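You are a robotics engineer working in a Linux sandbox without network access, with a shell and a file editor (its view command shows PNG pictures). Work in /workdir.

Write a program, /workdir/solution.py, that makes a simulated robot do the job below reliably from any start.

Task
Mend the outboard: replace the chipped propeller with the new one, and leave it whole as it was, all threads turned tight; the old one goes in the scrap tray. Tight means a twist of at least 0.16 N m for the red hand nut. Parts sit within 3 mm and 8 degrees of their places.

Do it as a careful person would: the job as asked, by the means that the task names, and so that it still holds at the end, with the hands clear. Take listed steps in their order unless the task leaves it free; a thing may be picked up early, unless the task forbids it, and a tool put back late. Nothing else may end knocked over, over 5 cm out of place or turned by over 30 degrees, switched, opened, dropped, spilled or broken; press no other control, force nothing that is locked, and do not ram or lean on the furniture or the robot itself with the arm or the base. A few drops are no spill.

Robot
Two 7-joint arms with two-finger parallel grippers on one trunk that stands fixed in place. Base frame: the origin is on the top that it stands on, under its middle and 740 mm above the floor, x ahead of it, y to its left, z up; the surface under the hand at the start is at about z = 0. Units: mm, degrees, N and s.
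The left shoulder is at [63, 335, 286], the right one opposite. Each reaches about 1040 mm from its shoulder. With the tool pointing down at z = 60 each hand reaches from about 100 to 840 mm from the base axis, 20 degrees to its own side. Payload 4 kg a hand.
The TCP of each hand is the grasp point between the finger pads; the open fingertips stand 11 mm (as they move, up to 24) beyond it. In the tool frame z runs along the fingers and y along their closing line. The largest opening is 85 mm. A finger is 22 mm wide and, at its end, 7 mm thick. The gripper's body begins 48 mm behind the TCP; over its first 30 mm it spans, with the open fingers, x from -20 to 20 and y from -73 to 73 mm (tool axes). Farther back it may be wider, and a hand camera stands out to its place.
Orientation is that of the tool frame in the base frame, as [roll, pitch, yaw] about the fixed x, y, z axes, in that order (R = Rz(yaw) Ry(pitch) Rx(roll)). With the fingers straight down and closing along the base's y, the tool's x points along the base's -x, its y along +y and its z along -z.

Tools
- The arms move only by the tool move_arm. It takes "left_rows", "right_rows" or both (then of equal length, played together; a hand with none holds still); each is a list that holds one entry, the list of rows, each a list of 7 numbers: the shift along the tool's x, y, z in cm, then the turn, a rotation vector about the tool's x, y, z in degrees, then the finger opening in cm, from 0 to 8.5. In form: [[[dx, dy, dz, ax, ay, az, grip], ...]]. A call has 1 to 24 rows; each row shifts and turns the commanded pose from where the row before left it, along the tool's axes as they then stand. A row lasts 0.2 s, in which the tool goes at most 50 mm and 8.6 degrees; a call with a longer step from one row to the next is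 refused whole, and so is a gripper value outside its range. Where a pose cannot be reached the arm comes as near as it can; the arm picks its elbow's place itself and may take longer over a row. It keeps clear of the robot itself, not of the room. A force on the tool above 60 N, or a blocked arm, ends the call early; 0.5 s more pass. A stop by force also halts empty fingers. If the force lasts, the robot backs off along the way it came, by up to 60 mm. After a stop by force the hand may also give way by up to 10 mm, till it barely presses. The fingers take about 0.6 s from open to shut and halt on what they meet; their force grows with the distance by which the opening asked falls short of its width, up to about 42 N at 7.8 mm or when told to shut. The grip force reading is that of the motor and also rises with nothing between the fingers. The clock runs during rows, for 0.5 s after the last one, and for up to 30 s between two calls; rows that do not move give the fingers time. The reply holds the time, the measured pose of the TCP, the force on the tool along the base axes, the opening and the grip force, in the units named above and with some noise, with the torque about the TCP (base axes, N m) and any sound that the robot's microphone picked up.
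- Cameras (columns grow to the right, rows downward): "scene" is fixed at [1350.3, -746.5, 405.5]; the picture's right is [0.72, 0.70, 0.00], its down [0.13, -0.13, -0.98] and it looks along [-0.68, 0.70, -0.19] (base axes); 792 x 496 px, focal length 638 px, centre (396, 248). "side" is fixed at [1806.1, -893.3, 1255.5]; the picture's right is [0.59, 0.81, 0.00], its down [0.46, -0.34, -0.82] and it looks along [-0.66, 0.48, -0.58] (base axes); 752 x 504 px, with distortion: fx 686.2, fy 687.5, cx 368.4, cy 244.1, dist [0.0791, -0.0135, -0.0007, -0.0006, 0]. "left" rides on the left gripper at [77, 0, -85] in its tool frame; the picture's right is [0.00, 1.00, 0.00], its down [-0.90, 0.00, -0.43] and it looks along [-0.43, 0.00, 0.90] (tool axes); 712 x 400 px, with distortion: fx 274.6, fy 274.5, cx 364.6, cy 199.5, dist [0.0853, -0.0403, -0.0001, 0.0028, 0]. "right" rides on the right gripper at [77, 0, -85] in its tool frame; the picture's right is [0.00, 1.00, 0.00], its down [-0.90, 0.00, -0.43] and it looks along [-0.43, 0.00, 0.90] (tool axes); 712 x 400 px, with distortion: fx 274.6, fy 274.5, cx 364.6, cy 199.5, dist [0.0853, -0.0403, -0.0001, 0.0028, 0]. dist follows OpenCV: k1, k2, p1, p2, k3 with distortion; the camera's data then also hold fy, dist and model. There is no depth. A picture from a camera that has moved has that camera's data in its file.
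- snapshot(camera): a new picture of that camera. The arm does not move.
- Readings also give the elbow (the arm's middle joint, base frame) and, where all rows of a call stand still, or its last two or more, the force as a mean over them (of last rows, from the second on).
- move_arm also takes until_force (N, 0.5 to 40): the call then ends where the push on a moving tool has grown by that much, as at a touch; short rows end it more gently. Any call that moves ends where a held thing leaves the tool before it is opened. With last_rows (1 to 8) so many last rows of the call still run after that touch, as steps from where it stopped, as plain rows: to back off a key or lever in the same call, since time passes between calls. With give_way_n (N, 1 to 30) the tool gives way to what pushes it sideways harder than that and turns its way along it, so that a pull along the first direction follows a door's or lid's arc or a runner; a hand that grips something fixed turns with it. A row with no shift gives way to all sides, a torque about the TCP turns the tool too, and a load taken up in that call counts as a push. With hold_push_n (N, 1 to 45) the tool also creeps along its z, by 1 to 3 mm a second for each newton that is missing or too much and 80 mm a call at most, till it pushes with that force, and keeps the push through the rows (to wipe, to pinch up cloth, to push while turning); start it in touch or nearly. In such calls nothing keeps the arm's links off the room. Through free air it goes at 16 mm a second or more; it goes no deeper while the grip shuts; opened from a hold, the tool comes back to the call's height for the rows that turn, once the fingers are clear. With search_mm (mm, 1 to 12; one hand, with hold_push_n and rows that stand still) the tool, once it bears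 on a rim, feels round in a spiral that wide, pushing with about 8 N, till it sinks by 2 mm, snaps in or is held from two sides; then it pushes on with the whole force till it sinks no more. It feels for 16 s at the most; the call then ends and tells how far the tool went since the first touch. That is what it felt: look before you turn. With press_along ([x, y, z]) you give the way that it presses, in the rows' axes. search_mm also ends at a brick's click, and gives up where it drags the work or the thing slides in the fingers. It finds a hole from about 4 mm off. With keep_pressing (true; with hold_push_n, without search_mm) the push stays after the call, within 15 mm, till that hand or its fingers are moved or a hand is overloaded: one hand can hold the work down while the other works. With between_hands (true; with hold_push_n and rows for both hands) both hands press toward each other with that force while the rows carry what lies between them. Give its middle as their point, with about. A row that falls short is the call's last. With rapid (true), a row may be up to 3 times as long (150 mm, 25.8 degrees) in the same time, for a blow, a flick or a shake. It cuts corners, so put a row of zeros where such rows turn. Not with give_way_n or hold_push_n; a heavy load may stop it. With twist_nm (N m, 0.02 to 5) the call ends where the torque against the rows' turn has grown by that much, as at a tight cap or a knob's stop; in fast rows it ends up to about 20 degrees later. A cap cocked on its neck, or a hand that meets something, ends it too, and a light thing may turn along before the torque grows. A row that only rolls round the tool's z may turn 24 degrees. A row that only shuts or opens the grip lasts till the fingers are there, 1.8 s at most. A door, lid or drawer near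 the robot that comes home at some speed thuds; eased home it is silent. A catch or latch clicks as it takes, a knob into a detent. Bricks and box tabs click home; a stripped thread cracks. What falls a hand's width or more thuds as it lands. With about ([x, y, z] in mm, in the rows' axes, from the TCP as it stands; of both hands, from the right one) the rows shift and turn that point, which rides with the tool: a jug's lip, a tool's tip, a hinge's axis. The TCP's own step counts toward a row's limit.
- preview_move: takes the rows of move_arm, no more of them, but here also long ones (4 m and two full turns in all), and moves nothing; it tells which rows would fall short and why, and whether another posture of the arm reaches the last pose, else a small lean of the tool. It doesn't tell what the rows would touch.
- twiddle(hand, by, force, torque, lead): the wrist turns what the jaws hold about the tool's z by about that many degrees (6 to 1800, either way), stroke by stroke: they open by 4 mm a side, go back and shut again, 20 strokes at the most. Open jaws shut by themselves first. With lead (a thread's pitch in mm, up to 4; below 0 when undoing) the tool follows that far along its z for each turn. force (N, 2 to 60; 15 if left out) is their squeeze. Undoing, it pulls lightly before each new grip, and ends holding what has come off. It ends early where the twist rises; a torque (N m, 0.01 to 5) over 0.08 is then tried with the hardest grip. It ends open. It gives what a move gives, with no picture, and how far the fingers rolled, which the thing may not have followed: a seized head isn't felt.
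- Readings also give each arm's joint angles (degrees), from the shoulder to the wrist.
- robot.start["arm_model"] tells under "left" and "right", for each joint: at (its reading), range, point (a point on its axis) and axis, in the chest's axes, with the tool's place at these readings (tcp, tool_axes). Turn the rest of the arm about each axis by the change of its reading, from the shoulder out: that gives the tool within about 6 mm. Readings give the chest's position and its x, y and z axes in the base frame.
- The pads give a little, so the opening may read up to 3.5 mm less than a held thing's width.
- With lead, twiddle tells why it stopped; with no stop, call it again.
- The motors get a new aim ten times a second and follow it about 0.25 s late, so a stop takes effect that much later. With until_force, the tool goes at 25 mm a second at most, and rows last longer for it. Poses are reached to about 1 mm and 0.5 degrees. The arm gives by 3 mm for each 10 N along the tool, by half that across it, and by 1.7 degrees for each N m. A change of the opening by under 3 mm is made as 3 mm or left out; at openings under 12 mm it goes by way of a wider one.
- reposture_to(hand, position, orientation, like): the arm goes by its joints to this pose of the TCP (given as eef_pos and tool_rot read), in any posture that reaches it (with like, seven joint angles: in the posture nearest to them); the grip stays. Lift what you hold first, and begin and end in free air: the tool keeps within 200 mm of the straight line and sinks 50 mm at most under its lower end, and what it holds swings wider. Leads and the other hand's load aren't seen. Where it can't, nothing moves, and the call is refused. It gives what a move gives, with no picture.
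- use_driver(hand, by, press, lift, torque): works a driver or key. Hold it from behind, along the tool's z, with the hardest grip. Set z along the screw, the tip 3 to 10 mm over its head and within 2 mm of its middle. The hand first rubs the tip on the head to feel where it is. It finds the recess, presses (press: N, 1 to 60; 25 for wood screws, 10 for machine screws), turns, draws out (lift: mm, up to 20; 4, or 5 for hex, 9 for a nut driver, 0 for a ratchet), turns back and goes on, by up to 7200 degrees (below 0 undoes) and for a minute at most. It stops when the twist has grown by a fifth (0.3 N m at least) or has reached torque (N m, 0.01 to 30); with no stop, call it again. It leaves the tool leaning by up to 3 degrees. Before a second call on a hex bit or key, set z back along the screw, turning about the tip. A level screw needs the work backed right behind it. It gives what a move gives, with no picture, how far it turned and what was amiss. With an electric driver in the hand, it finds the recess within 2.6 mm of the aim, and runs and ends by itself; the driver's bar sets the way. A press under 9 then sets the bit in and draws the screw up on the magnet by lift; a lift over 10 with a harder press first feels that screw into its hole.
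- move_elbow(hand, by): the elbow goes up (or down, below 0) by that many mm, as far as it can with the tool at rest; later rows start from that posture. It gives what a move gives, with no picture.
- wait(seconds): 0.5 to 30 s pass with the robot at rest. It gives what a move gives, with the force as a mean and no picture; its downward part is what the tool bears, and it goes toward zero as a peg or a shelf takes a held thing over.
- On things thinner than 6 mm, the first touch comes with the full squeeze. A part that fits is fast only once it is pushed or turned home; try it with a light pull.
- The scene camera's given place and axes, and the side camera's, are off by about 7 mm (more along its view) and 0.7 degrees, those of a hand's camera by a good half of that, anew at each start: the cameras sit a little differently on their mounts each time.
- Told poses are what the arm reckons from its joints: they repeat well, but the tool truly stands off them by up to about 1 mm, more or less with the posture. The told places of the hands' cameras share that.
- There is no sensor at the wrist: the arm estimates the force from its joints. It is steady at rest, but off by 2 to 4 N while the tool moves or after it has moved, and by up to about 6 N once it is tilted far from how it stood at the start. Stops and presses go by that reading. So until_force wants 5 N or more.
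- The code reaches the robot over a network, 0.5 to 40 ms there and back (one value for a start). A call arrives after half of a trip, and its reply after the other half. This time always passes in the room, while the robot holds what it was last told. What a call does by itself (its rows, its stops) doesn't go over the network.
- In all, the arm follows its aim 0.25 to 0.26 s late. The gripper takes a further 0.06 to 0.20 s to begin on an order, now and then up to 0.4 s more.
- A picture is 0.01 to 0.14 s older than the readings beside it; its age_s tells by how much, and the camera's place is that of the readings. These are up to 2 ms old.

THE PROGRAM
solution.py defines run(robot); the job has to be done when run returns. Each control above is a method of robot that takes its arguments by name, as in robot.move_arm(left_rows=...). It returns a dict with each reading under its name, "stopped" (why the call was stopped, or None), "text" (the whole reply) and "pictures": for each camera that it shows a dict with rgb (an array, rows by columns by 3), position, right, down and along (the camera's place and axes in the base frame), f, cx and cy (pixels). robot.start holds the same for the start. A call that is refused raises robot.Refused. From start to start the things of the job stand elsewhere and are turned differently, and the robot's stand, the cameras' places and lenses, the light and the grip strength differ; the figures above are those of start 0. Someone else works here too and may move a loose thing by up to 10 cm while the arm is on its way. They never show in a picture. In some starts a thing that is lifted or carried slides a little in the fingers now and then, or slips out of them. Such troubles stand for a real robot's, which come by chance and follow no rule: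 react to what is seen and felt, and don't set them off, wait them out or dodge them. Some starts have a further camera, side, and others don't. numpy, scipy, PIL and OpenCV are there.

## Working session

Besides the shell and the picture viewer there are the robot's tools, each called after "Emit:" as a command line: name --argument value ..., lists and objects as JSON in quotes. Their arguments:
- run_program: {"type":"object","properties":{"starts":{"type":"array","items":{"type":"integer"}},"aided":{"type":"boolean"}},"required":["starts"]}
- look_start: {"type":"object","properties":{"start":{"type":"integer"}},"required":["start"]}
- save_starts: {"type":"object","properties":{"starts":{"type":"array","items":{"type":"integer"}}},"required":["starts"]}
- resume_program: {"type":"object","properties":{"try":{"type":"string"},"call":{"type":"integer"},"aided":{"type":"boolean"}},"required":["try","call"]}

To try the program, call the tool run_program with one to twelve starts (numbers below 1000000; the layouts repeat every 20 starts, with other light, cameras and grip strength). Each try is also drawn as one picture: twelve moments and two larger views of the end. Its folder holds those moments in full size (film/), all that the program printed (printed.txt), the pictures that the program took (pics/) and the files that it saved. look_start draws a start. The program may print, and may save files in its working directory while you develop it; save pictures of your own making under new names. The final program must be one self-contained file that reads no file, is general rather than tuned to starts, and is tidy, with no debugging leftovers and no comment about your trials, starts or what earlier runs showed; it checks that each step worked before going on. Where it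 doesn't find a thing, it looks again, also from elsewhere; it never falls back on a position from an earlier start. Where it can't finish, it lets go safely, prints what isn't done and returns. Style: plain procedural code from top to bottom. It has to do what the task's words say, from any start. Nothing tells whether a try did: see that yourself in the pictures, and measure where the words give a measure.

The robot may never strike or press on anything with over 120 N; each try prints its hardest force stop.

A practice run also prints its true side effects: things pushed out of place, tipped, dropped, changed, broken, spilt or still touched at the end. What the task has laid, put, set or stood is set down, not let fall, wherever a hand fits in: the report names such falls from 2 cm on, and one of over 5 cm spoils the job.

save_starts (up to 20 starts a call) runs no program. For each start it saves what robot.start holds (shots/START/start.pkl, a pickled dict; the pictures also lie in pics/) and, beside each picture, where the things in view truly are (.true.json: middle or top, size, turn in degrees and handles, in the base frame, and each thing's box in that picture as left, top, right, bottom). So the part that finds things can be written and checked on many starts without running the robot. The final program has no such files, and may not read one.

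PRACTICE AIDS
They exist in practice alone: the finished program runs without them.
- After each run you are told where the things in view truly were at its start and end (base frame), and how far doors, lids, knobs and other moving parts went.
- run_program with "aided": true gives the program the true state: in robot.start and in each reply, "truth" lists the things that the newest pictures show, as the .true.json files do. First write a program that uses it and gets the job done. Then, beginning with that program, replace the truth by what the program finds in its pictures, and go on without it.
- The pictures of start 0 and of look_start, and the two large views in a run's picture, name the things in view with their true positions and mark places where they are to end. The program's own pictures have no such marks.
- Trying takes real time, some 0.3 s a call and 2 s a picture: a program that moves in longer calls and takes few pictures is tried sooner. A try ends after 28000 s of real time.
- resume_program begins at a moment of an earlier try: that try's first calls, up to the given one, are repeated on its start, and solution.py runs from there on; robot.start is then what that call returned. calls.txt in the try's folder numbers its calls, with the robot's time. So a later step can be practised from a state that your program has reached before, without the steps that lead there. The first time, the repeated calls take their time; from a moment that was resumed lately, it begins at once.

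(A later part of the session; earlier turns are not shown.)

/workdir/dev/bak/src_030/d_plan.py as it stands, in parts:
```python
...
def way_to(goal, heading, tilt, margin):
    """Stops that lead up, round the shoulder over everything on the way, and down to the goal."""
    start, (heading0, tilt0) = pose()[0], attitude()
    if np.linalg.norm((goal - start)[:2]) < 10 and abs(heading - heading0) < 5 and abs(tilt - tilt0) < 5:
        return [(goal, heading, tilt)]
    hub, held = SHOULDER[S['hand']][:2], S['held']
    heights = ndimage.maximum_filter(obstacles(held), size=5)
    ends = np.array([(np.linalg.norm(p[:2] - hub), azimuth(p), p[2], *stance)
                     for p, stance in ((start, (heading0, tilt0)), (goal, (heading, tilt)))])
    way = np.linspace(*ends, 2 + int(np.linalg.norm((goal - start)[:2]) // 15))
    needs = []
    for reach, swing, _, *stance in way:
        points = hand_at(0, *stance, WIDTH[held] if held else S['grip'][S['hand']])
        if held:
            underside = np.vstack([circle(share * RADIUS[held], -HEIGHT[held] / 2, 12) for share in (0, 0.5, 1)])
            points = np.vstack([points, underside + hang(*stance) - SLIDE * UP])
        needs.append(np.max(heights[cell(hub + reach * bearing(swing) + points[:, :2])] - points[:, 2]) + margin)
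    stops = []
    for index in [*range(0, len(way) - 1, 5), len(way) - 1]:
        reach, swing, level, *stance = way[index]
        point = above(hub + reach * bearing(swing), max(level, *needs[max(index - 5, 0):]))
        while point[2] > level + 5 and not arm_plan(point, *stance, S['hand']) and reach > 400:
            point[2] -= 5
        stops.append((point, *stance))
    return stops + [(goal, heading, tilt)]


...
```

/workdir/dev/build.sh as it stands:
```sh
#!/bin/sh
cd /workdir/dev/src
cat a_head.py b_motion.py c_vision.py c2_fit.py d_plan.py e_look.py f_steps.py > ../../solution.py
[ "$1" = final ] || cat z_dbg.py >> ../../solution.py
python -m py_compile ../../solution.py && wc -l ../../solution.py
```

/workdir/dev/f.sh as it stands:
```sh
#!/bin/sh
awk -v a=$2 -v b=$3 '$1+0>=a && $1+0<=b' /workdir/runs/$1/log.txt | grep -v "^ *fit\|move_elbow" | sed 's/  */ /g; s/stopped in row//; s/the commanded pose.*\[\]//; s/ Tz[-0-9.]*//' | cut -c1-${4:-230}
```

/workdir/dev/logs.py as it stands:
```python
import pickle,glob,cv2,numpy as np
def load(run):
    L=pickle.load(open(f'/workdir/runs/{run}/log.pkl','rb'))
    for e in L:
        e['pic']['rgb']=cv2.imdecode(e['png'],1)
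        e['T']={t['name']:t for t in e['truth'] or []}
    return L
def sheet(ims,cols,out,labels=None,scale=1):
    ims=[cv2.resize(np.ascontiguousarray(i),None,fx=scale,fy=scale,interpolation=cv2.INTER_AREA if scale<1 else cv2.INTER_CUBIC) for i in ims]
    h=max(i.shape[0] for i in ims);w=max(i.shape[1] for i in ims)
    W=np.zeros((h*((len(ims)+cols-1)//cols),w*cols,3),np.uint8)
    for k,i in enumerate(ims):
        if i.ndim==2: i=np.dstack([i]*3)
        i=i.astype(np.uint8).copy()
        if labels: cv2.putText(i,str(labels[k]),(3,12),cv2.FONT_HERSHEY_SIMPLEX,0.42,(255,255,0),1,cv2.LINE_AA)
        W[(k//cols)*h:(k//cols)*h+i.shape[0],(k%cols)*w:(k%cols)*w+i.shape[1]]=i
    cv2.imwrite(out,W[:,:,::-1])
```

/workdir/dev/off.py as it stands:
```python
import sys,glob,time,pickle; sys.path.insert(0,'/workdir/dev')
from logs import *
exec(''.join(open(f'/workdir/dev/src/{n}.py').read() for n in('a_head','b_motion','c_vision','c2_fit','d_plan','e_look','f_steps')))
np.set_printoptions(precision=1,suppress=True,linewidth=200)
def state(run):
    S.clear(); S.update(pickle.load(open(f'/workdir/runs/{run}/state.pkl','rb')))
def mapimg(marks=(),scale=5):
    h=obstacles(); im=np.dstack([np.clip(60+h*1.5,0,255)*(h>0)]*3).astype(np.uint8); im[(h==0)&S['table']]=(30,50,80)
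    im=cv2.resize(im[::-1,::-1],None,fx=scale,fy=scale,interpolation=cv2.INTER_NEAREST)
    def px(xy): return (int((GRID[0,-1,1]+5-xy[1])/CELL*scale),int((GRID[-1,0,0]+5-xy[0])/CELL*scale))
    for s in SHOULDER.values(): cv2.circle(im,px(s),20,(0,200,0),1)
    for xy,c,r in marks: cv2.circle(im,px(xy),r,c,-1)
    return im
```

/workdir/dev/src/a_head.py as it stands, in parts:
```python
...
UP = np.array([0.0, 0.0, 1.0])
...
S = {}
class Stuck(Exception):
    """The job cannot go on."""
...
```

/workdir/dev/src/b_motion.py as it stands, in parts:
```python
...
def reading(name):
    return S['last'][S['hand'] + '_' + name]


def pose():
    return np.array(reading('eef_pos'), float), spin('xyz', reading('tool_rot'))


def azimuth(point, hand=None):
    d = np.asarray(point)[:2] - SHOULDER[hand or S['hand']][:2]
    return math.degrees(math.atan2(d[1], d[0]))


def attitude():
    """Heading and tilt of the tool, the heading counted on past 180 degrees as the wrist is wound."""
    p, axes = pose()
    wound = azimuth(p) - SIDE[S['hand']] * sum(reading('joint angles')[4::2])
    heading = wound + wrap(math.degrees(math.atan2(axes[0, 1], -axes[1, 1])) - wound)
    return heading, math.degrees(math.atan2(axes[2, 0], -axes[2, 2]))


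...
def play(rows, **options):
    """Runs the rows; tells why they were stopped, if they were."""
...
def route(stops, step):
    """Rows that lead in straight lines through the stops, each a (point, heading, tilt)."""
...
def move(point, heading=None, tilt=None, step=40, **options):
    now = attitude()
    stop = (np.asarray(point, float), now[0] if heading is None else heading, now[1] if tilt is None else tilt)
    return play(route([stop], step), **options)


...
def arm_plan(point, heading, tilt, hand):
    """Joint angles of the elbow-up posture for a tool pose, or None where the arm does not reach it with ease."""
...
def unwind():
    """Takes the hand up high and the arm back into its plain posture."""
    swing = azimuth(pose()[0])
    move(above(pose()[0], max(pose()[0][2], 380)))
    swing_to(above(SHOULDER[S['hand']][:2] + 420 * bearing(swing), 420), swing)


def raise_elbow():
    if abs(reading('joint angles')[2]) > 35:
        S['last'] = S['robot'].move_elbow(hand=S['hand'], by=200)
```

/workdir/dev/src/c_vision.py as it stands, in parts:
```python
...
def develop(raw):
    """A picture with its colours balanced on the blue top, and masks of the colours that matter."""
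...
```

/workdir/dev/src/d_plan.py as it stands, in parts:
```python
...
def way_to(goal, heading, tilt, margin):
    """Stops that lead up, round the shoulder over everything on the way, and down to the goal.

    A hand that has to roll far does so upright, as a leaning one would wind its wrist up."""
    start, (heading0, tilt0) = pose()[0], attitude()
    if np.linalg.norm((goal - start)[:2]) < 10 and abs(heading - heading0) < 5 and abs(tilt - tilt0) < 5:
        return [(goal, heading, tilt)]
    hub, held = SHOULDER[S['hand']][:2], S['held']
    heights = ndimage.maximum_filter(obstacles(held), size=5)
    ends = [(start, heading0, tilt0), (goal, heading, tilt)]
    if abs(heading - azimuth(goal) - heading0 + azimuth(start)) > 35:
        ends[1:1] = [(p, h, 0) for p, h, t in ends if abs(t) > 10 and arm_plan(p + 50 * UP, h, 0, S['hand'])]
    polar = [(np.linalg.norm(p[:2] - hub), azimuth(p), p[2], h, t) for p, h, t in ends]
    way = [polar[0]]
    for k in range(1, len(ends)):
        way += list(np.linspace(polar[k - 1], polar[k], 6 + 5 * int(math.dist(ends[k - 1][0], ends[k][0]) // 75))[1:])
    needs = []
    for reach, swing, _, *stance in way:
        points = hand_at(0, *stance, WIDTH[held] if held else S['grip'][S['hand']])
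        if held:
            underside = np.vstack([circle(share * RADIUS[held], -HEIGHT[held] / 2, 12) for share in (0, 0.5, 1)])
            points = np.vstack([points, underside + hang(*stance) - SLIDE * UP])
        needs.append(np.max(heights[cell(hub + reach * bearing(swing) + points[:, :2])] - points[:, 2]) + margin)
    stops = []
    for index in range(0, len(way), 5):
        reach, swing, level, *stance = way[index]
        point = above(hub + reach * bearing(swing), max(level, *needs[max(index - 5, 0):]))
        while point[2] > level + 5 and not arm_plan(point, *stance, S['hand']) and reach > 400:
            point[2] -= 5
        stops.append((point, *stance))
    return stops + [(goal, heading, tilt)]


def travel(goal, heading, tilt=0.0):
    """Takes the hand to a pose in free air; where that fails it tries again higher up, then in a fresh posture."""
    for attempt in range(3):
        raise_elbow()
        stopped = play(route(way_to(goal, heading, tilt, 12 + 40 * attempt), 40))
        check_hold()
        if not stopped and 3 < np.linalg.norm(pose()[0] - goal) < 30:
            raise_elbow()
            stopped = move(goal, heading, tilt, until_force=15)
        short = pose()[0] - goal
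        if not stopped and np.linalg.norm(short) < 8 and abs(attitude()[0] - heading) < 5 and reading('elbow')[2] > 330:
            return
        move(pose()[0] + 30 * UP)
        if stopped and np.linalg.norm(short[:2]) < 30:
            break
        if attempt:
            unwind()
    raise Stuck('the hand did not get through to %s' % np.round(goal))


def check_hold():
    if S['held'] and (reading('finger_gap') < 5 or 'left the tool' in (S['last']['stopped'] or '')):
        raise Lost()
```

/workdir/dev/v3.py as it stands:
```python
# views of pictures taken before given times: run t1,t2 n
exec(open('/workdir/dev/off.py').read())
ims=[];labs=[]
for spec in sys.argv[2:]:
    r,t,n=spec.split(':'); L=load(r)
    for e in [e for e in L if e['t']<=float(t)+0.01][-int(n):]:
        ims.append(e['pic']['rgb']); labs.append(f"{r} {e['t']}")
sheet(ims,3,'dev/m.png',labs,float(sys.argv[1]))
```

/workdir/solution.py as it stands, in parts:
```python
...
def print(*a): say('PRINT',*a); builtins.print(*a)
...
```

```bash
cd /workdir && sh dev/f.sh 031_start102 85 131 400 | cut -c1-400; echo; grep -n "examine\|approach\|fit_pose\|still_there" runs/031_start107/log.txt | sed 's/  */ /g' | cut -c1-260 | head -20; grep -h "travel.*-75.00" runs/031*/log.txt runs/02[2-6]*/log.txt | sed 's/.*j\[/j[/' | cut -d' ' -f1 | sort | uniq | head -40 | tr '\n' ' '
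```

```text
 96.9 < travel([591.1, -23.1, 292.1] 15.00 40.00) = None | r [592.5,-23.9,291.2] [15,40] F[1.4,0.1,-1.3] gap52.4 j[43,21,8,98,25,26,-40] 
 102.4 < reach_shaft(cap 15.00 40.00) = None | r [590.9,-23.9,237.4] [15,40] F[1.6,-0.7,-0.9] gap52.4 j[46,25,14,104,29,15,-46] T[600.0,-20.0,225.0] y0.0 t0
 103.5 < shut_on(cap) = None | r [590.3,-22.9,237.6] [16,40] F[0.1,1.0,-0.7] gap26.8 j[46,25,13,104,29,15,-46] T[600.0,-20.0,225.0] y0.0 t0
 105.0 call41 move_arm {'hold_push_n': 25, 'press_along': [0.6481199010631309, -0.006645591074090948, -0.7615093104914696]} STOP: ['heard: pop'] r [591.7,-24.2,262.7] [15,40] F[2.5,-0.8,-2.9] gap26.8 j[44,22,11,102,27,20,-43] T[601.0,-22.0,250.0] y-1.0 t1
 105.0 < pull_cap() = None | r [591.7,-24.2,262.7] [15,40] F[2.5,-0.8,-2.9] gap26.8 j[44,22,11,102,27,20,-43] T[601.0,-22.0,250.0] y-1.0 t1
 105.7 < take_off(cap 40.00) = None | r [590.9,-23.7,264.7] [15,40] F[2.2,-0.1,-2.2] gap26.8 j[44,22,10,102,27,20,-43] T[600.0,-21.0,252.0] y-1.0 t1
 105.7 < parking_spot(cap 40) = ([380.0, 30.0] 18.37) | T[600.0,-21.0,252.0] y-1.0 t1
 109.5 < travel([370.5, 26.8, 137.5] 18.37 40) = None | r [371.0,26.4,137.5] [18,40] F[1.9,0.0,-0.9] gap26.8 j[108,37,58,130,56,-3,-104] T[380.0,29.0,125.0] y2.0 t1
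 115.2 < lower(27.52) = 0.38 | r [370.4,26.3,27.9] [18,40] F[1.8,-0.9,0.4] gap26.8 j[103,58,51,132,19,-23,-78] T[380.0,30.0,15.0] y2.0 t0
 117.4 < release(cap {at=[380.0, 30.0, 15.1] up=[0.0, 0.0, 1.0] yaw=3.37}) = None | r [370.0,26.5,82.9] [19,40] F[2.0,0.0,-2.6] gap51.9 j[104,47,53,132,22,-14,-75] T[380.0,30.0,15.0] y2.0 t0
 117.4 < park(cap) = None | r [370.0,26.5,82.9] [19,40] F[2.0,0.0,-2.6] gap51.9 j[104,47,53,132,22,-14,-75] T[380.0,30.0,15.0] y2.0 t0
 117.4 < set_aside(cap) = True | r [370.0,26.5,82.9] [19,40] F[2.0,0.0,-2.6] gap51.9 j[104,47,53,132,22,-14,-75] T[380.0,30.0,15.0] y2.0 t0
 117.4 > set_aside(nut)
 130.0 < travel([600.5, -20.6, 273.1] -75.00 0.00) = None | r [600.1,-21.2,272.4] [-75,0] F[0.7,-2.0,-0.3] gap58.1 j[20,50,-32,40,-156,-94,65] 

11: 47.0 call20 move_elbow {'hand': 'right', 'by': 200} STOP: ['right hand out of reach, approached as far as the arm can: row 1'] r [600.4,-20.1,290.1] [120,0] F[0.4,1.0,-0.5] Tz0.19 gap85.2 j[26,48,-14,37,10,96,86] 
18: 54.2 call26 move_elbow {'hand': 'right', 'by': 200} STOP: ['right hand out of reach, approached as far as the arm can: row 1'] r [599.8,-19.0,245.7] [-60,0] F[2.5,0.5,-0.2] Tz0.14 gap85.2 j[40,48,27,46,-20,89,-80] 
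22: 65.6 < fit_pose((pic pic pic) new [410.0, -70.0, 26.0]) = {at=[411.8, -71.4, 25.8] up=[0.0, 0.0, 1.0] match=0.34} | T[356.0,-137.0,26.0] y-167.0 t0
23: 65.6 < examine(new [410.0, -70.0, 26.0]) = True | T[356.0,-137.0,26.0] y-167.0 t0
38: 116.4 call49 move_elbow {'hand': 'right', 'by': 200} STOP: ['right hand out of reach, approached as far as the arm can: row 1'] r [463.5,-197.3,83.2] [49,40] F[2.8,-1.0,0.5] Tz0.22 gap52.0 j[-14,36,-14,139,52,-30,0] 
39: 124.1 call51 move_arm {} STOP: ['right hand out of reach, approached as far as the arm can: row 3 (row 3: joint 6, 7 at its end (1 is at the shoulder); short by 8.0 mm and 4.0 degrees)'] r [543.7,-109.8,252.3] [-18,0] F[2.8,-0.8,0.9] Tz0.05 gap58.0 j[58,70
40: 124.8 call52 move_arm {} STOP: ['right hand out of reach, approached as far as the arm can: row 1 (row 1: joint 6, 7 at its end (1 is at the shoulder); short by 21.0 mm and 0.0 degrees)'] r [542.9,-110.6,262.4] [-18,0] F[2.2,-1.2,0.2] Tz0.03 gap58.0 j[58,6
41: 125.7 call53 move_elbow {'hand': 'right', 'by': 200} STOP: ['right hand out of reach, approached as far as the arm can: row 1'] r [542.8,-110.6,262.3] [-18,0] F[2.3,-1.2,0.2] Tz0.03 gap58.0 j[58,69,114,72,104,-118,-176] 
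42: 126.4 call54 move_arm {} STOP: ['right hand out of reach, approached as far as the arm can: row 1 (row 1: joint 6, 7 at its end (1 is at the shoulder); short by 21.0 mm and 0.0 degrees)'] r [542.3,-111.9,271.9] [-18,0] F[1.3,-1.7,-0.3] Tz0.03 gap58.0 j[58,
43: 127.1 call55 move_arm {} STOP: ['right hand out of reach, approached as far as the arm can: row 1 (row 1: joint 6, 7 at its end (1 is at the shoulder); short by 21.0 mm and 0.0 degrees)'] r [541.6,-113.7,280.8] [-18,0] F[1.5,-1.1,-0.4] Tz0.08 gap58.0 j[58,
44: 127.8 call56 move_arm {} STOP: ['right hand out of reach, approached as far as the arm can: row 1 (row 1: joint 6, 7 at its end (1 is at the shoulder); short by 9.0 mm and 0.0 degrees)'] r [540.2,-114.9,288.8] [-17,1] F[1.9,-0.2,-0.1] Tz-0.05 gap58.0 j[58,
53: 257.1 call110 move_elbow {'hand': 'right', 'by': 200} STOP: ['right hand out of reach, approached as far as the arm can: row 1'] r [600.0,-19.5,262.0] [105,0] F[0.4,-0.1,-0.1] Tz0.21 gap32.8 j[24,48,-18,42,13,90,69] T[599.0,-19.0,244.0] y0.0 t0
92: 339.1 < still_there(old 14) = True | T[880.0,-98.0,30.0] y0.0 t0
98: 345.6 < still_there(new 14) = False | T[356.0,-137.0,26.0] y-167.0 t0
99: 345.6 < approach(new 29.00 0.00 68.00) = False | r [412.5,-74.0,115.6] [29,0] F[0.9,-1.3,-1.1] Tz0.28 gap68.0 j[31,31,-7,104,5,45,-12] T[356.0,-137.0,26.0] y-167.0 t0
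107: 368.6 < fit_pose((pic pic pic) new [356.1, -136.8, 26.0]) = {at=[356.2, -136.5, 25.7] up=[0.0, 0.0, 1.0] match=0.50} | T[356.0,-137.0,26.0] y-167.0 t0
108: 368.6 < examine(new [356.1, -136.8, 26.0]) = True | T[356.0,-137.0,26.0] y-167.0 t0
113: 390.1 < still_there(new 14) = True | T[356.0,-137.0,26.0] y-167.0 t0
115: 392.9 < still_there(new 7) = True | T[356.0,-137.0,26.0] y-167.0 t0
116: 392.9 < approach(new 29.00 0.00 68.00) = True | r [356.1,-136.4,60.6] [29,0] F[2.0,0.0,0.6] Tz0.33 gap68.0 j[36,30,4,123,-5,27,1] T[356.0,-137.0,26.0] y-167.0 t0
j[16,45,-25,48,17,90,-110] j[20,50,-32,40,-156,-94,65] j[26,48,-12,41,9,92,-109] j[30,35,5,63,-3,82,-101] j[31,-3,14,111,1,72,58] j[33,36,10,63,-6,82,-99] j[34,47,12,42,-9,92,-101] j[36,44,26,50,-18,89,-91] j[36,48,17,41,-13,93,-99] j[37,47,21,42,-15,93,-98] j[40,48,29,42,-21,93,-95] j[41,49,34,41,-25,95,-94] j[47,38,38,64,-22,84,-88] 
```

```bash
cd /workdir && python - <<'E'
def sub(f,a,b):
    p='dev/src/'+f; s=open(p).read(); assert s.count(a)==1,(f,a,s.count(a)); open(p,'w').write(s.replace(a,b))
sub('d_plan.py','''    """Stops that lead up, round the shoulder over everything on the way, and down to the goal.

    A hand that has to roll far does so upright, as a leaning one would wind its wrist up."""
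''','''    """Stops that lead up, round the shoulder over everything on the way, and down to the goal."""
''')
sub('d_plan.py','''    ends = [(start, heading0, tilt0), (goal, heading, tilt)]
    if abs(heading - azimuth(goal) - heading0 + azimuth(start)) > 35:
        ends[1:1] = [(p, h, 0) for p, h, t in ends if abs(t) > 10 and arm_plan(p + 50 * UP, h, 0, S['hand'])]
    polar = [(np.linalg.norm(p[:2] - hub), azimuth(p), p[2], h, t) for p, h, t in ends]
    way = [polar[0]]
    for k in range(1, len(ends)):
        way += list(np.linspace(polar[k - 1], polar[k], 6 + 5 * int(math.dist(ends[k - 1][0], ends[k][0]) // 75))[1:])
''','''    ends = np.array([(np.linalg.norm(p[:2] - hub), azimuth(p), p[2], *stance)
                     for p, stance in ((start, (heading0, tilt0)), (goal, (heading, tilt)))])
    way = np.linspace(*ends, 2 + int(np.linalg.norm((goal - start)[:2]) // 15))
''')
sub('d_plan.py',"    for index in range(0, len(way), 5):\n","    for index in [*range(0, len(way) - 1, 5), len(way) - 1]:\n")
s=open('dev/src/d_plan.py').read()
a=s.index('def travel('); b=s.index('def check_hold')
s=s[:a]+'''def travel(goal, heading, tilt=0.0):
    """Takes the hand to a pose in free air; where that fails it tries again higher up, then in a fresh posture.

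    A wrist that is straight or bent back would flip over in a wide turn, so it is unwound first."""
    for attempt in range(3):
        heading0, tilt0 = attitude()
        turning = abs(heading - azimuth(goal) - heading0 + azimuth(pose()[0])) > 35 or abs(tilt - tilt0) > 15
        if attempt == 2 or cramped() or turning and reading('joint angles')[5] < 12:
            unwind()
        raise_elbow()
        stopped = play(route(way_to(goal, heading, tilt, 12 + 40 * attempt), 40))
        check_hold()
        if not stopped and 3 < np.linalg.norm(pose()[0] - goal) < 30:
            raise_elbow()
            stopped = move(goal, heading, tilt, until_force=15)
        short = pose()[0] - goal
        if not stopped and not cramped() and np.linalg.norm(short) < 8 and abs(attitude()[0] - heading) < 5:
            return
        move(pose()[0] + 30 * UP)
        if stopped and np.linalg.norm(short[:2]) < 30:
            break
    raise Stuck('the hand did not get through to %s' % np.round(goal))


'''+s[b:]
open('dev/src/d_plan.py','w').write(s)
sub('b_motion.py','''def raise_elbow():''','''def cramped():
    """Whether the elbow hangs low or the wrist has flipped over."""
    twist, bend = reading('joint angles')[4:6]
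    return reading('elbow')[2] < 330 or bend < 0 and abs(twist) > 100


def raise_elbow():''')
E
grep -n "unwind\|swing_to" dev/src/[a-f]*.py | cut -c1-140; sed -n 48,58p runs/031_start102/calls.txt | cut -c1-150
cat dev/src/a_head.py dev/src/b_motion.py > solution.py; cat >> solution.py <<'E'

def run(robot):
    S.update(robot=robot, last=robot.start, hand='right', held=None, heard=[], grip={'right':58.0})
    print(reading('eef_pos'), reading('joint angles'), cramped())
    try: unwind()
    except robot.Refused as e: print('refused', e)
    print(reading('eef_pos'), reading('joint angles'), cramped())
E
```

```text
dev/src/b_motion.py:139:def swing_to(point, heading):
dev/src/b_motion.py:146:def unwind():
dev/src/b_motion.py:150:    swing_to(above(SHOULDER[S['hand']][:2] + 420 * bearing(swing), 420), swing)
dev/src/d_plan.py:133:            unwind()
dev/src/e_look.py:45:        swing_to(*rest_pose())
dev/src/f_steps.py:112:    unwind()
dev/src/f_steps.py:186:        unwind()
48 116.3 s move_arm
49 117.4 s move_arm
50 121.5 s move_elbow
51 127.4 s move_arm
52 130.0 s move_arm
53 132.7 s move_arm
54 133.4 s move_arm
55 134.1 s move_arm
56 135.0 s move_arm
57 136.1 s move_arm
58 139.7 s move_arm
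```

Emit:
resume_program --try "031_start102" --call 52 --aided true

```text
start 102: the program ran to its end; ended at 144 s after 2 calls; force stops 0; side effects: none; picture: runs/032_start102/film.png
truly, at the start (base frame, mm): new propeller middle [408.0, -108.0, 26.0], turned -79.0 degrees; brass spacer middle [600.0, -20.0, 176.0], turned 0.0 degrees; zinc anode ring middle [600.0, -20.0, 188.0], turned 0.0 degrees; red hand nut middle [600.0, -20.0, 201.0], turned 0.0 degrees; black cone cap middle [600.0, -20.0, 225.0], turned 0.0 degrees; chipped propeller middle [604.0, -34.0, 144.0], turned 0.0 degrees; scrap tray top [848.0, -92.0, 4.0], turned -6.0 degrees; gear oil bottle middle [420.0, 360.0, 96.0], turned 0.0 degrees; peg basket middle [240.0, -280.0, 20.0], turned -9.0 degrees; marine grease tub middle [300.0, 340.0, 40.0], turned 0.0 degrees
truly, at the end (base frame, mm): new propeller middle [408.0, -108.0, 26.0], turned -79.0 degrees; brass spacer middle [600.0, -20.0, 176.0], turned 0.0 degrees; zinc anode ring middle [600.0, -20.0, 188.0], turned 0.0 degrees; red hand nut middle [600.0, -20.0, 201.0], turned 0.0 degrees; black cone cap middle [380.0, 30.0, 15.0], turned 2.0 degrees; chipped propeller middle [604.0, -34.0, 144.0], turned 0.0 degrees; scrap tray top [848.0, -92.0, 4.0], turned -6.0 degrees; gear oil bottle middle [420.0, 360.0, 96.0], turned 0.0 degrees; marine grease tub middle [300.0, 340.0, 40.0], turned 0.0 degrees
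[599.9, -21.3, 272.5] [20.0, 50.3, -32.0, 40.0, -155.8, -94.2, 64.8] True
[424.6, -121.3, 420.5] [28.1, 14.9, -2.3, 68.3, 0.8, 96.8, -0.6] False
```

```bash
cd /workdir && sh dev/build.sh
```

```text
1534 ../../solution.py
```

Emit:
run_program --starts '[102,107,110,111,112,113,114,115,116,117,118,119]' --aided true

```text
start 102: the program ran to its end; ended at 642 s after 345 calls; force stops 0; side effects: none; picture: runs/033_start102/film.png
truly, at the start (base frame, mm): new propeller middle [408.0, -108.0, 26.0], turned -79.0 degrees; brass spacer middle [600.0, -20.0, 176.0], turned 0.0 degrees; zinc anode ring middle [600.0, -20.0, 188.0], turned 0.0 degrees; red hand nut middle [600.0, -20.0, 201.0], turned 0.0 degrees; black cone cap middle [600.0, -20.0, 225.0], turned 0.0 degrees; chipped propeller middle [604.0, -34.0, 144.0], turned 0.0 degrees; scrap tray top [848.0, -92.0, 4.0], turned -6.0 degrees; gear oil bottle middle [420.0, 360.0, 96.0], turned 0.0 degrees; peg basket middle [240.0, -280.0, 20.0], turned -9.0 degrees; marine grease tub middle [300.0, 340.0, 40.0], turned 0.0 degrees
truly, at the end (base frame, mm): new propeller middle [586.0, -17.0, 144.0], turned -120.0 degrees; brass spacer middle [600.0, -20.0, 176.0], turned 1.0 degrees; zinc anode ring middle [600.0, -21.0, 188.0], turned 1.0 degrees; red hand nut middle [600.0, -20.0, 201.0], turned -88.0 degrees; black cone cap middle [600.0, -20.0, 225.0], turned -30.0 degrees; chipped propeller middle [848.0, -107.0, 30.0], turned 1.0 degrees; scrap tray top [848.0, -92.0, 4.0], turned -6.0 degrees; gear oil bottle middle [420.0, 360.0, 96.0], turned 0.0 degrees; marine grease tub middle [300.0, 340.0, 40.0], turned 0.0 degrees
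The outboard is mended.

start 107: the program ran to its end; ended at 663 s after 366 calls; force stops 0; side effects: none; picture: runs/033_start107/film.png
truly, at the start (base frame, mm): new propeller middle [405.0, -59.0, 26.0], turned -166.0 degrees; brass spacer middle [600.0, -20.0, 176.0], turned 0.0 degrees; zinc anode ring middle [600.0, -20.0, 188.0], turned 0.0 degrees; red hand nut middle [600.0, -20.0, 201.0], turned 0.0 degrees; black cone cap middle [600.0, -20.0, 225.0], turned 0.0 degrees; chipped propeller middle [604.0, -34.0, 144.0], turned 0.0 degrees; scrap tray top [880.0, -99.0, 4.0], turned 20.0 degrees; peg basket middle [240.0, -280.0, 20.0], turned -9.0 degrees; gear oil bottle middle [420.0, 360.0, 96.0], turned 0.0 degrees; marine grease tub middle [300.0, 340.0, 40.0], turned 0.0 degrees
truly, at the end (base frame, mm): new propeller middle [611.0, -9.0, 144.0], turned 120.0 degrees; brass spacer middle [601.0, -20.0, 176.0], turned 27.0 degrees; zinc anode ring middle [600.0, -20.0, 188.0], turned 0.0 degrees; red hand nut middle [600.0, -20.0, 201.0], turned -90.0 degrees; black cone cap middle [600.0, -20.0, 225.0], turned 31.0 degrees; chipped propeller middle [884.0, -112.0, 30.0], turned 1.0 degrees; scrap tray top [880.0, -99.0, 4.0], turned 20.0 degrees; gear oil bottle middle [420.0, 360.0, 96.0], turned 0.0 degrees; marine grease tub middle [300.0, 340.0, 40.0], turned 0.0 degrees
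The outboard is mended.

start 110: the program ran to its end; ended at 594 s after 325 calls; force stops 0; side effects: none; picture: runs/033_start110/film.png
truly, at the start (base frame, mm): new propeller middle [316.0, 321.0, 26.0], turned 178.0 degrees; brass spacer middle [280.0, 100.0, 176.0], turned -90.0 degrees; zinc anode ring middle [280.0, 100.0, 188.0], turned -90.0 degrees; red hand nut middle [280.0, 100.0, 201.0], turned -90.0 degrees; black cone cap middle [280.0, 100.0, 225.0], turned -90.0 degrees; chipped propeller middle [266.0, 96.0, 144.0], turned -90.0 degrees; scrap tray top [280.0, -163.0, 4.0], turned -101.0 degrees; leaflet middle [595.0, -170.0, 133.0], turned -97.0 degrees
truly, at the end (base frame, mm): new propeller middle [284.0, 114.0, 144.0], turned 150.0 degrees; brass spacer middle [280.0, 101.0, 176.0], turned -60.0 degrees; zinc anode ring middle [280.0, 101.0, 188.0], turned -90.0 degrees; red hand nut middle [280.0, 100.0, 201.0], turned 151.0 degrees; black cone cap middle [280.0, 100.0, 225.0], turned -89.0 degrees; chipped propeller middle [267.0, -160.0, 30.0], turned -111.0 degrees; scrap tray top [280.0, -163.0, 4.0], turned -101.0 degrees
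The outboard is mended.

start 111: the program ran to its end; ended at 593 s after 317 calls; force stops 0; side effects: none; picture: runs/033_start111/film.png
truly, at the start (base frame, mm): new propeller middle [228.0, 7.0, 26.0], turned -61.0 degrees; brass spacer middle [600.0, -20.0, 176.0], turned 0.0 degrees; zinc anode ring middle [600.0, -20.0, 188.0], turned 0.0 degrees; red hand nut middle [600.0, -20.0, 201.0], turned 0.0 degrees; black cone cap middle [600.0, -20.0, 225.0], turned 0.0 degrees; chipped propeller middle [604.0, -34.0, 144.0], turned 0.0 degrees; scrap tray top [934.0, -86.0, 4.0], turned 33.0 degrees; peg basket middle [240.0, -280.0, 20.0], turned -9.0 degrees; gear oil bottle middle [420.0, 360.0, 96.0], turned 0.0 degrees; marine grease tub middle [300.0, 340.0, 40.0], turned 0.0 degrees
truly, at the end (base frame, mm): new propeller middle [586.0, -16.0, 144.0], turned -120.0 degrees; brass spacer middle [600.0, -21.0, 176.0], turned 1.0 degrees; zinc anode ring middle [599.0, -20.0, 188.0], turned 0.0 degrees; red hand nut middle [600.0, -20.0, 201.0], turned -113.0 degrees; black cone cap middle [600.0, -20.0, 225.0], turned 30.0 degrees; chipped propeller middle [934.0, -102.0, 30.0], turned 0.0 degrees; scrap tray top [934.0, -86.0, 4.0], turned 33.0 degrees; gear oil bottle middle [420.0, 360.0, 96.0], turned 0.0 degrees; marine grease tub middle [300.0, 340.0, 40.0], turned 0.0 degrees
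The outboard is mended.

start 112: the program ran to its end; ended at 597 s after 323 calls; force stops 0; side effects: none; picture: runs/033_start112/film.png
truly, at the start (base frame, mm): new propeller middle [196.0, 172.0, 26.0], turned -120.0 degrees; brass spacer middle [600.0, 30.0, 176.0], turned 0.0 degrees; zinc anode ring middle [600.0, 30.0, 188.0], turned 0.0 degrees; red hand nut middle [600.0, 30.0, 201.0], turned 0.0 degrees; black cone cap middle [600.0, 30.0, 225.0], turned 0.0 degrees; chipped propeller middle [604.0, 16.0, 144.0], turned 0.0 degrees; scrap tray top [862.0, -62.0, 4.0], turned -14.0 degrees; gear oil bottle middle [420.0, 410.0, 96.0], turned 0.0 degrees; marine grease tub middle [300.0, 390.0, 40.0], turned 0.0 degrees; peg basket middle [240.0, -230.0, 20.0], turned -9.0 degrees
truly, at the end (base frame, mm): new propeller middle [586.0, 33.0, 144.0], turned -118.0 degrees; brass spacer middle [601.0, 30.0, 176.0], turned 0.0 degrees; zinc anode ring middle [601.0, 30.0, 188.0], turned 31.0 degrees; red hand nut middle [600.0, 30.0, 201.0], turned -29.0 degrees; black cone cap middle [600.0, 30.0, 225.0], turned 29.0 degrees; chipped propeller middle [855.0, -77.0, 30.0], turned -26.0 degrees; scrap tray top [862.0, -62.0, 4.0], turned -14.0 degrees; gear oil bottle middle [420.0, 410.0, 96.0], turned 0.0 degrees; marine grease tub middle [300.0, 390.0, 40.0], turned 0.0 degrees
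The outboard is mended.

start 113: the program crashed; ended at 36 s after 19 calls; force stops 0; side effects: none; picture: runs/033_start113/film.png
truly, at the start (base frame, mm): new propeller middle [381.0, 467.0, 26.0], turned 107.0 degrees; brass spacer middle [330.0, 250.0, 176.0], turned -90.0 degrees; zinc anode ring middle [330.0, 250.0, 188.0], turned -90.0 degrees; red hand nut middle [330.0, 250.0, 201.0], turned -90.0 degrees; black cone cap middle [330.0, 250.0, 225.0], turned -90.0 degrees; chipped propeller middle [316.0, 246.0, 144.0], turned -90.0 degrees; scrap tray top [221.0, -40.0, 4.0], turned -74.0 degrees
truly, at the end (base frame, mm): new propeller middle [381.0, 467.0, 26.0], turned 107.0 degrees; brass spacer middle [330.0, 250.0, 176.0], turned -90.0 degrees; zinc anode ring middle [330.0, 250.0, 188.0], turned -90.0 degrees; red hand nut middle [330.0, 250.0, 201.0], turned -90.0 degrees; black cone cap middle [330.0, 250.0, 225.0], turned -90.0 degrees; chipped propeller middle [316.0, 246.0, 144.0], turned -90.0 degrees; scrap tray top [221.0, -40.0, 4.0], turned -74.0 degrees; scrap tray middle [221.0, -40.0, 15.0], turned -74.0 degrees
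Stopped: the cap on the shaft was not made out
Not done: take off the cone cap; take off the hand nut; take off the anode ring; take off the spacer; scrap the chipped propeller; put on the new propeller; put on the spacer; put on the anode ring; align the new propeller; screw on the hand nut; press on the cone cap
Traceback (most recent call last):
  File "solution.py", line 1532, in run
    try: _run(Spy(robot))
         ~~~~^^^^^^^^^^^^
  File "solution.py", line 1469, in run
    let_go(robot.Refused)
    ~~~~~~^^^^^^^^^^^^^^^
  File "solution.py", line 1433, in let_go
    withdraw()
    ~~~~~~~~^^
  File "solution.py", line 774, in withdraw
    travel(goal, heading)
    ~~~~~~^^^^^^^^^^^^^^^
  File "solution.py", line 1500, in g
    try: r=f(*a,**k); return r
           ~^^^^^^^^
  File "solution.py", line 726, in travel
    stopped = play(route(way_to(goal, heading, tilt, 12 + 40 * attempt), 40))
                         ~~~~~~^^^^^^^^^^^^^^^^^^^^^^^^^^^^^^^^^^^^^^^^
  File "solution.py", line 695, in way_to
    heights = ndimage.maximum_filter(obstacles(held), size=5)
                                     ~~~~~~~~~^^^^^^
  File "solution.py", line 631, in obstacles
    boxes = solids(without)
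  File "solution.py", line 598, in solids
    shaft, yaw = S['shaft'], S['stand_yaw']
                             ~^^^^^^^^^^^^^
KeyError: 'stand_yaw'

start 114: the program ran to its end; ended at 683 s after 385 calls; force stops 0; side effects: none; picture: runs/033_start114/film.png
truly, at the start (base frame, mm): new propeller middle [308.0, 479.0, 26.0], turned -96.0 degrees; brass spacer middle [330.0, 250.0, 176.0], turned -90.0 degrees; zinc anode ring middle [330.0, 250.0, 188.0], turned -90.0 degrees; red hand nut middle [330.0, 250.0, 201.0], turned -90.0 degrees; black cone cap middle [330.0, 250.0, 225.0], turned -90.0 degrees; chipped propeller middle [316.0, 246.0, 144.0], turned -90.0 degrees; scrap tray top [254.0, -75.0, 4.0], turned -112.0 degrees
truly, at the end (base frame, mm): new propeller middle [333.0, 264.0, 144.0], turned 149.0 degrees; brass spacer middle [330.0, 250.0, 176.0], turned -150.0 degrees; zinc anode ring middle [329.0, 250.0, 188.0], turned -90.0 degrees; red hand nut middle [330.0, 250.0, 201.0], turned 126.0 degrees; black cone cap middle [330.0, 250.0, 225.0], turned -85.0 degrees; chipped propeller middle [243.0, -68.0, 30.0], turned -139.0 degrees; scrap tray top [254.0, -75.0, 4.0], turned -112.0 degrees
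The outboard is mended.

start 115: the program ran to its end; ended at 650 s after 357 calls; force stops 0; side effects: none; picture: runs/033_start115/film.png
truly, at the start (base frame, mm): new propeller middle [501.0, -190.0, 26.0], turned -87.0 degrees; brass spacer middle [550.0, 30.0, 176.0], turned 0.0 degrees; zinc anode ring middle [550.0, 30.0, 188.0], turned 0.0 degrees; red hand nut middle [550.0, 30.0, 201.0], turned 0.0 degrees; black cone cap middle [550.0, 30.0, 225.0], turned 0.0 degrees; chipped propeller middle [554.0, 16.0, 144.0], turned 0.0 degrees; scrap tray top [843.0, -23.0, 4.0], turned 19.0 degrees; peg basket middle [190.0, -230.0, 20.0], turned -9.0 degrees
truly, at the end (base frame, mm): new propeller middle [536.0, 34.0, 144.0], turned -121.0 degrees; brass spacer middle [550.0, 30.0, 176.0], turned -1.0 degrees; zinc anode ring middle [549.0, 30.0, 188.0], turned -28.0 degrees; red hand nut middle [550.0, 30.0, 201.0], turned -89.0 degrees; black cone cap middle [550.0, 30.0, 225.0], turned 29.0 degrees; chipped propeller middle [839.0, -37.0, 30.0], turned -24.0 degrees; scrap tray top [843.0, -23.0, 4.0], turned 19.0 degrees; gear oil bottle middle [370.0, 410.0, 96.0], turned 0.0 degrees; marine grease tub middle [250.0, 390.0, 40.0], turned 0.0 degrees
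The outboard is mended.

start 116: the program ran to its end; ended at 596 s after 331 calls; force stops 0; side effects: none; picture: runs/033_start116/film.png
truly, at the start (base frame, mm): new propeller middle [292.0, -98.0, 26.0], turned -24.0 degrees; brass spacer middle [550.0, -70.0, 176.0], turned 0.0 degrees; zinc anode ring middle [550.0, -70.0, 188.0], turned 0.0 degrees; red hand nut middle [550.0, -70.0, 201.0], turned 0.0 degrees; black cone cap middle [550.0, -70.0, 225.0], turned 0.0 degrees; chipped propeller middle [554.0, -84.0, 144.0], turned 0.0 degrees; scrap tray top [814.0, -48.0, 4.0], turned 21.0 degrees; gear oil bottle middle [370.0, 310.0, 96.0], turned 0.0 degrees; marine grease tub middle [250.0, 290.0, 40.0], turned 0.0 degrees
truly, at the end (base frame, mm): new propeller middle [537.0, -67.0, 144.0], turned -120.0 degrees; brass spacer middle [550.0, -69.0, 176.0], turned 0.0 degrees; zinc anode ring middle [550.0, -71.0, 188.0], turned -30.0 degrees; red hand nut middle [550.0, -70.0, 201.0], turned -90.0 degrees; black cone cap middle [550.0, -70.0, 225.0], turned 56.0 degrees; chipped propeller middle [815.0, -61.0, 30.0], turned 5.0 degrees; scrap tray top [814.0, -48.0, 4.0], turned 21.0 degrees; gear oil bottle middle [370.0, 310.0, 96.0], turned 0.0 degrees
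The outboard is mended.

start 117: the program ran to its end; ended at 627 s after 328 calls; force stops 0; side effects: none; picture: runs/033_start117/film.png
truly, at the start (base frame, mm): new propeller middle [418.0, 42.0, 26.0], turned -178.0 degrees; brass spacer middle [600.0, -70.0, 176.0], turned 0.0 degrees; zinc anode ring middle [600.0, -70.0, 188.0], turned 0.0 degrees; red hand nut middle [600.0, -70.0, 201.0], turned 0.0 degrees; black cone cap middle [600.0, -70.0, 225.0], turned 0.0 degrees; chipped propeller middle [604.0, -84.0, 144.0], turned 0.0 degrees; scrap tray top [888.0, -55.0, 4.0], turned -6.0 degrees; gear oil bottle middle [420.0, 310.0, 96.0], turned 0.0 degrees
truly, at the end (base frame, mm): new propeller middle [611.0, -60.0, 144.0], turned 120.0 degrees; brass spacer middle [600.0, -69.0, 176.0], turned 60.0 degrees; zinc anode ring middle [599.0, -70.0, 188.0], turned 0.0 degrees; red hand nut middle [600.0, -70.0, 201.0], turned -30.0 degrees; black cone cap middle [600.0, -70.0, 225.0], turned 60.0 degrees; chipped propeller middle [888.0, -68.0, 30.0], turned 3.0 degrees; scrap tray top [888.0, -55.0, 4.0], turned -6.0 degrees; gear oil bottle middle [420.0, 310.0, 96.0], turned 0.0 degrees; marine grease tub middle [300.0, 290.0, 40.0], turned 0.0 degrees
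The outboard is mended.

start 118: the program ran to its end; ended at 615 s after 332 calls; force stops 0; side effects: none; picture: runs/033_start118/film.png
truly, at the start (base frame, mm): new propeller middle [367.0, 462.0, 26.0], turned 84.0 degrees; brass spacer middle [330.0, 150.0, 176.0], turned -90.0 degrees; zinc anode ring middle [330.0, 150.0, 188.0], turned -90.0 degrees; red hand nut middle [330.0, 150.0, 201.0], turned -90.0 degrees; black cone cap middle [330.0, 150.0, 225.0], turned -90.0 degrees; chipped propeller middle [316.0, 146.0, 144.0], turned -90.0 degrees; scrap tray top [275.0, -122.0, 4.0], turned -110.0 degrees
truly, at the end (base frame, mm): new propeller middle [333.0, 163.0, 144.0], turned 150.0 degrees; brass spacer middle [330.0, 149.0, 176.0], turned 148.0 degrees; zinc anode ring middle [330.0, 150.0, 188.0], turned -52.0 degrees; red hand nut middle [330.0, 150.0, 201.0], turned 151.0 degrees; black cone cap middle [330.0, 150.0, 225.0], turned -119.0 degrees; chipped propeller middle [262.0, -122.0, 30.0], turned -110.0 degrees; scrap tray top [275.0, -122.0, 4.0], turned -110.0 degrees
The outboard is mended.

start 119: the program ran to its end; ended at 616 s after 337 calls; force stops 0; side effects: none; picture: runs/033_start119/film.png
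truly, at the start (base frame, mm): new propeller middle [398.0, 509.0, 26.0], turned -127.0 degrees; brass spacer middle [330.0, 250.0, 176.0], turned -90.0 degrees; zinc anode ring middle [330.0, 250.0, 188.0], turned -90.0 degrees; red hand nut middle [330.0, 250.0, 201.0], turned -90.0 degrees; black cone cap middle [330.0, 250.0, 225.0], turned -90.0 degrees; chipped propeller middle [316.0, 246.0, 144.0], turned -90.0 degrees; scrap tray top [239.0, -39.0, 4.0], turned -65.0 degrees; leaflet middle [671.0, 44.0, 133.0], turned -91.0 degrees
truly, at the end (base frame, mm): new propeller middle [334.0, 264.0, 144.0], turned 149.0 degrees; brass spacer middle [329.0, 250.0, 176.0], turned -91.0 degrees; zinc anode ring middle [331.0, 250.0, 188.0], turned -120.0 degrees; red hand nut middle [330.0, 250.0, 201.0], turned 150.0 degrees; black cone cap middle [330.0, 250.0, 225.0], turned -59.0 degrees; chipped propeller middle [228.0, -32.0, 30.0], turned -139.0 degrees; scrap tray top [239.0, -39.0, 4.0], turned -65.0 degrees
The outboard is mended.
```

```bash
cd /workdir; python dev/rec.py 033; grep -v "^ *File\|^ *~\|^ *\^" runs/033_start113/log.txt | sed 's/  */ /g' | cut -c1-220 | head -24; python dev/v3.py 0.66 033_start113:40:9
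```

```text
033_start102 OK [t0 m.49] approachFalse [t0 m.53]
033_start107 OK [t0 m.51] approachFalse [t0 m.63]
033_start110 OK [t0 m.46]
033_start111 OK [t0 m.46]
033_start112 OK [t0 m.47]
033_start113 FAIL 
   !! PRINT Stopped: the cap on the shaft was not made out 
   !! Traceback (most recent call last):
033_start114 OK [t0 m.46] 
    314.3 recover(new): [t0 m.48] 
    449.6 recover(nut): [t0 m.45]
033_start115 OK [t0 m.52] 
    263.0 recover(ring): [t0 m.58]
033_start116 OK [t0 m.52]
033_start117 OK [t0 m.50]
033_start118 OK [t0 m.51] align(new)False
033_start119 OK [t0 m.46]
 4.3 < swing_to([300.0, 380.0, 480.0] 90.00) = None | l [299.6,380.3,479.9] [90,0] F[-1.3,1.2,-0.4] Tz0.08 gap85.2 j[-14,-8,-2,82,0,106,-77] 
 15.5 < swing_to([300.0, -380.0, 480.0] -90.00) = None | r [299.9,-380.0,479.5] [-90,0] F[1.6,-1.0,1.0] Tz0.12 gap85.2 j[-10,-8,2,82,0,106,-78] 
 26.0 < find_stack((pic pic pic pic pic pic)) = [327.7, 252.4] | 
 26.0 < find_tray((pic pic pic pic pic pic)) = ([219.9, -40.5] 16.05) | 
 fit cap ([328.8, 243.8, 217.9] 0.10) T[330.0,250.0,225.0] y-90.0 t0
 fit cap ([325.0, 249.9, 217.9] 0.10) T[330.0,250.0,225.0] y-90.0 t0
 fit cap ([346.9, 206.1, 232.1] -0.00) T[330.0,250.0,225.0] y-90.0 t0
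 34.4 < calibrate() = EXC Stuck the cap on the shaft was not made out | l [328.0,252.9,290.2] [-106,0] F[-1.3,1.3,0.4] Tz0.22 gap85.2 j[3,-2,-12,112,0,70,91] 
PRINT Stopped: the cap on the shaft was not made out
PRINT Not done: take off the cone cap; take off the hand nut; take off the anode ring; take off the spacer; scrap the chipped propeller; put on the new propeller; put on the spacer; put on the anode ring; align the new p
 35.9 < travel([300.0, 380.0, 480.0] 90.00) = EXC KeyError 'stand_yaw' | l [327.9,252.9,300.6] [-106,0] F[0.2,0.9,-1.2] Tz-0.1 gap85.2 j[3,-3,-12,110,0,72,91] 
Traceback (most recent call last):
KeyError: 'stand_yaw'
```

View /workdir/dev/m.png

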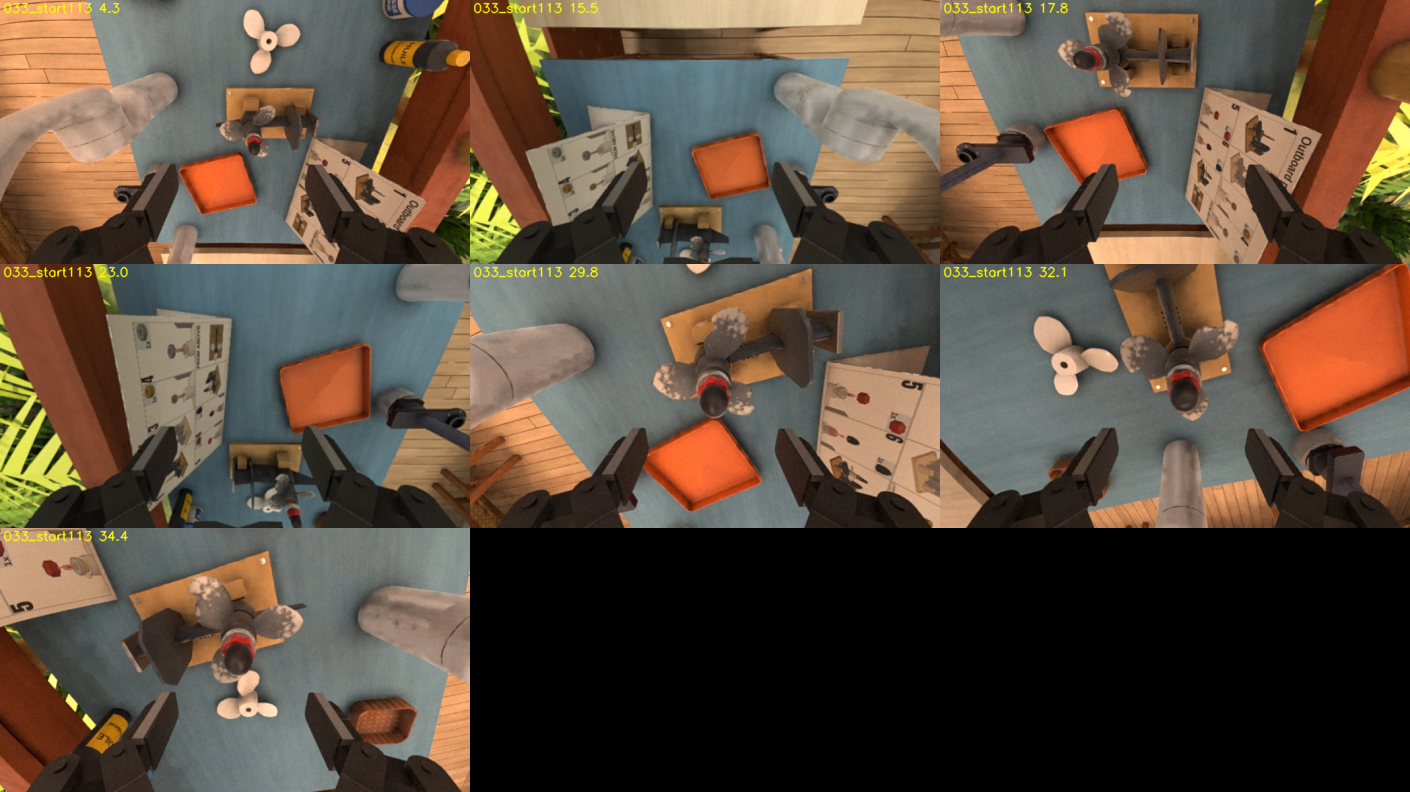

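```bash
cd /workdir && cat > dev/t31.py <<'E'
exec(open('/workdir/dev/off.py').read())
L=load('033_start113')
for e in L:
    rgb=cv2.GaussianBlur(e['pic']['rgb'].astype(np.float32),(0,0),0.7)+1
    r,g,b=np.moveaxis(rgb,2,0)
    bl=(b>1.18*r)&(g>1.12*r)&(b>0.95*g)&(b>50)
    bl2=(b>1.0*r)&(g>1.0*r)&(b>0.85*g)&(b>50)
    p=develop(e['pic'])
    print(e['t'],e['cam'],bl.sum(),np.median(rgb[bl],axis=0) if bl.sum() else None,bl2.sum(),np.median(rgb[bl2],axis=0),p['top'].sum())
E
python dev/t31.py; ls shots | wc -l; ls runs | wc -l
```

```text
4.3 left 1062 [ 64.   74.6 106.6] 84274 [103.7 111.4 109.4] 5.0
15.5 right 61722 [ 86.7 111.5 119.1] 64839 [ 86.6 111.  118.2] 62624.0
17.8 left 3 [100.2 114.5 118.3] 66778 [ 99.6 106.4 103.9] 0.0
23.0 right 88641 [ 83.  106.1 113.2] 91816 [ 82.8 105.6 112.4] 89989.0
29.8 left 0 None 103338 [108.8 115.5 112.4] 0.0
32.1 left 0 None 122063 [104.  111.5 109.7] 0.0
34.4 left 31 [ 77.4  87.5 120.5] 124781 [109.1 117.  114.8] 2.0
20
128
```

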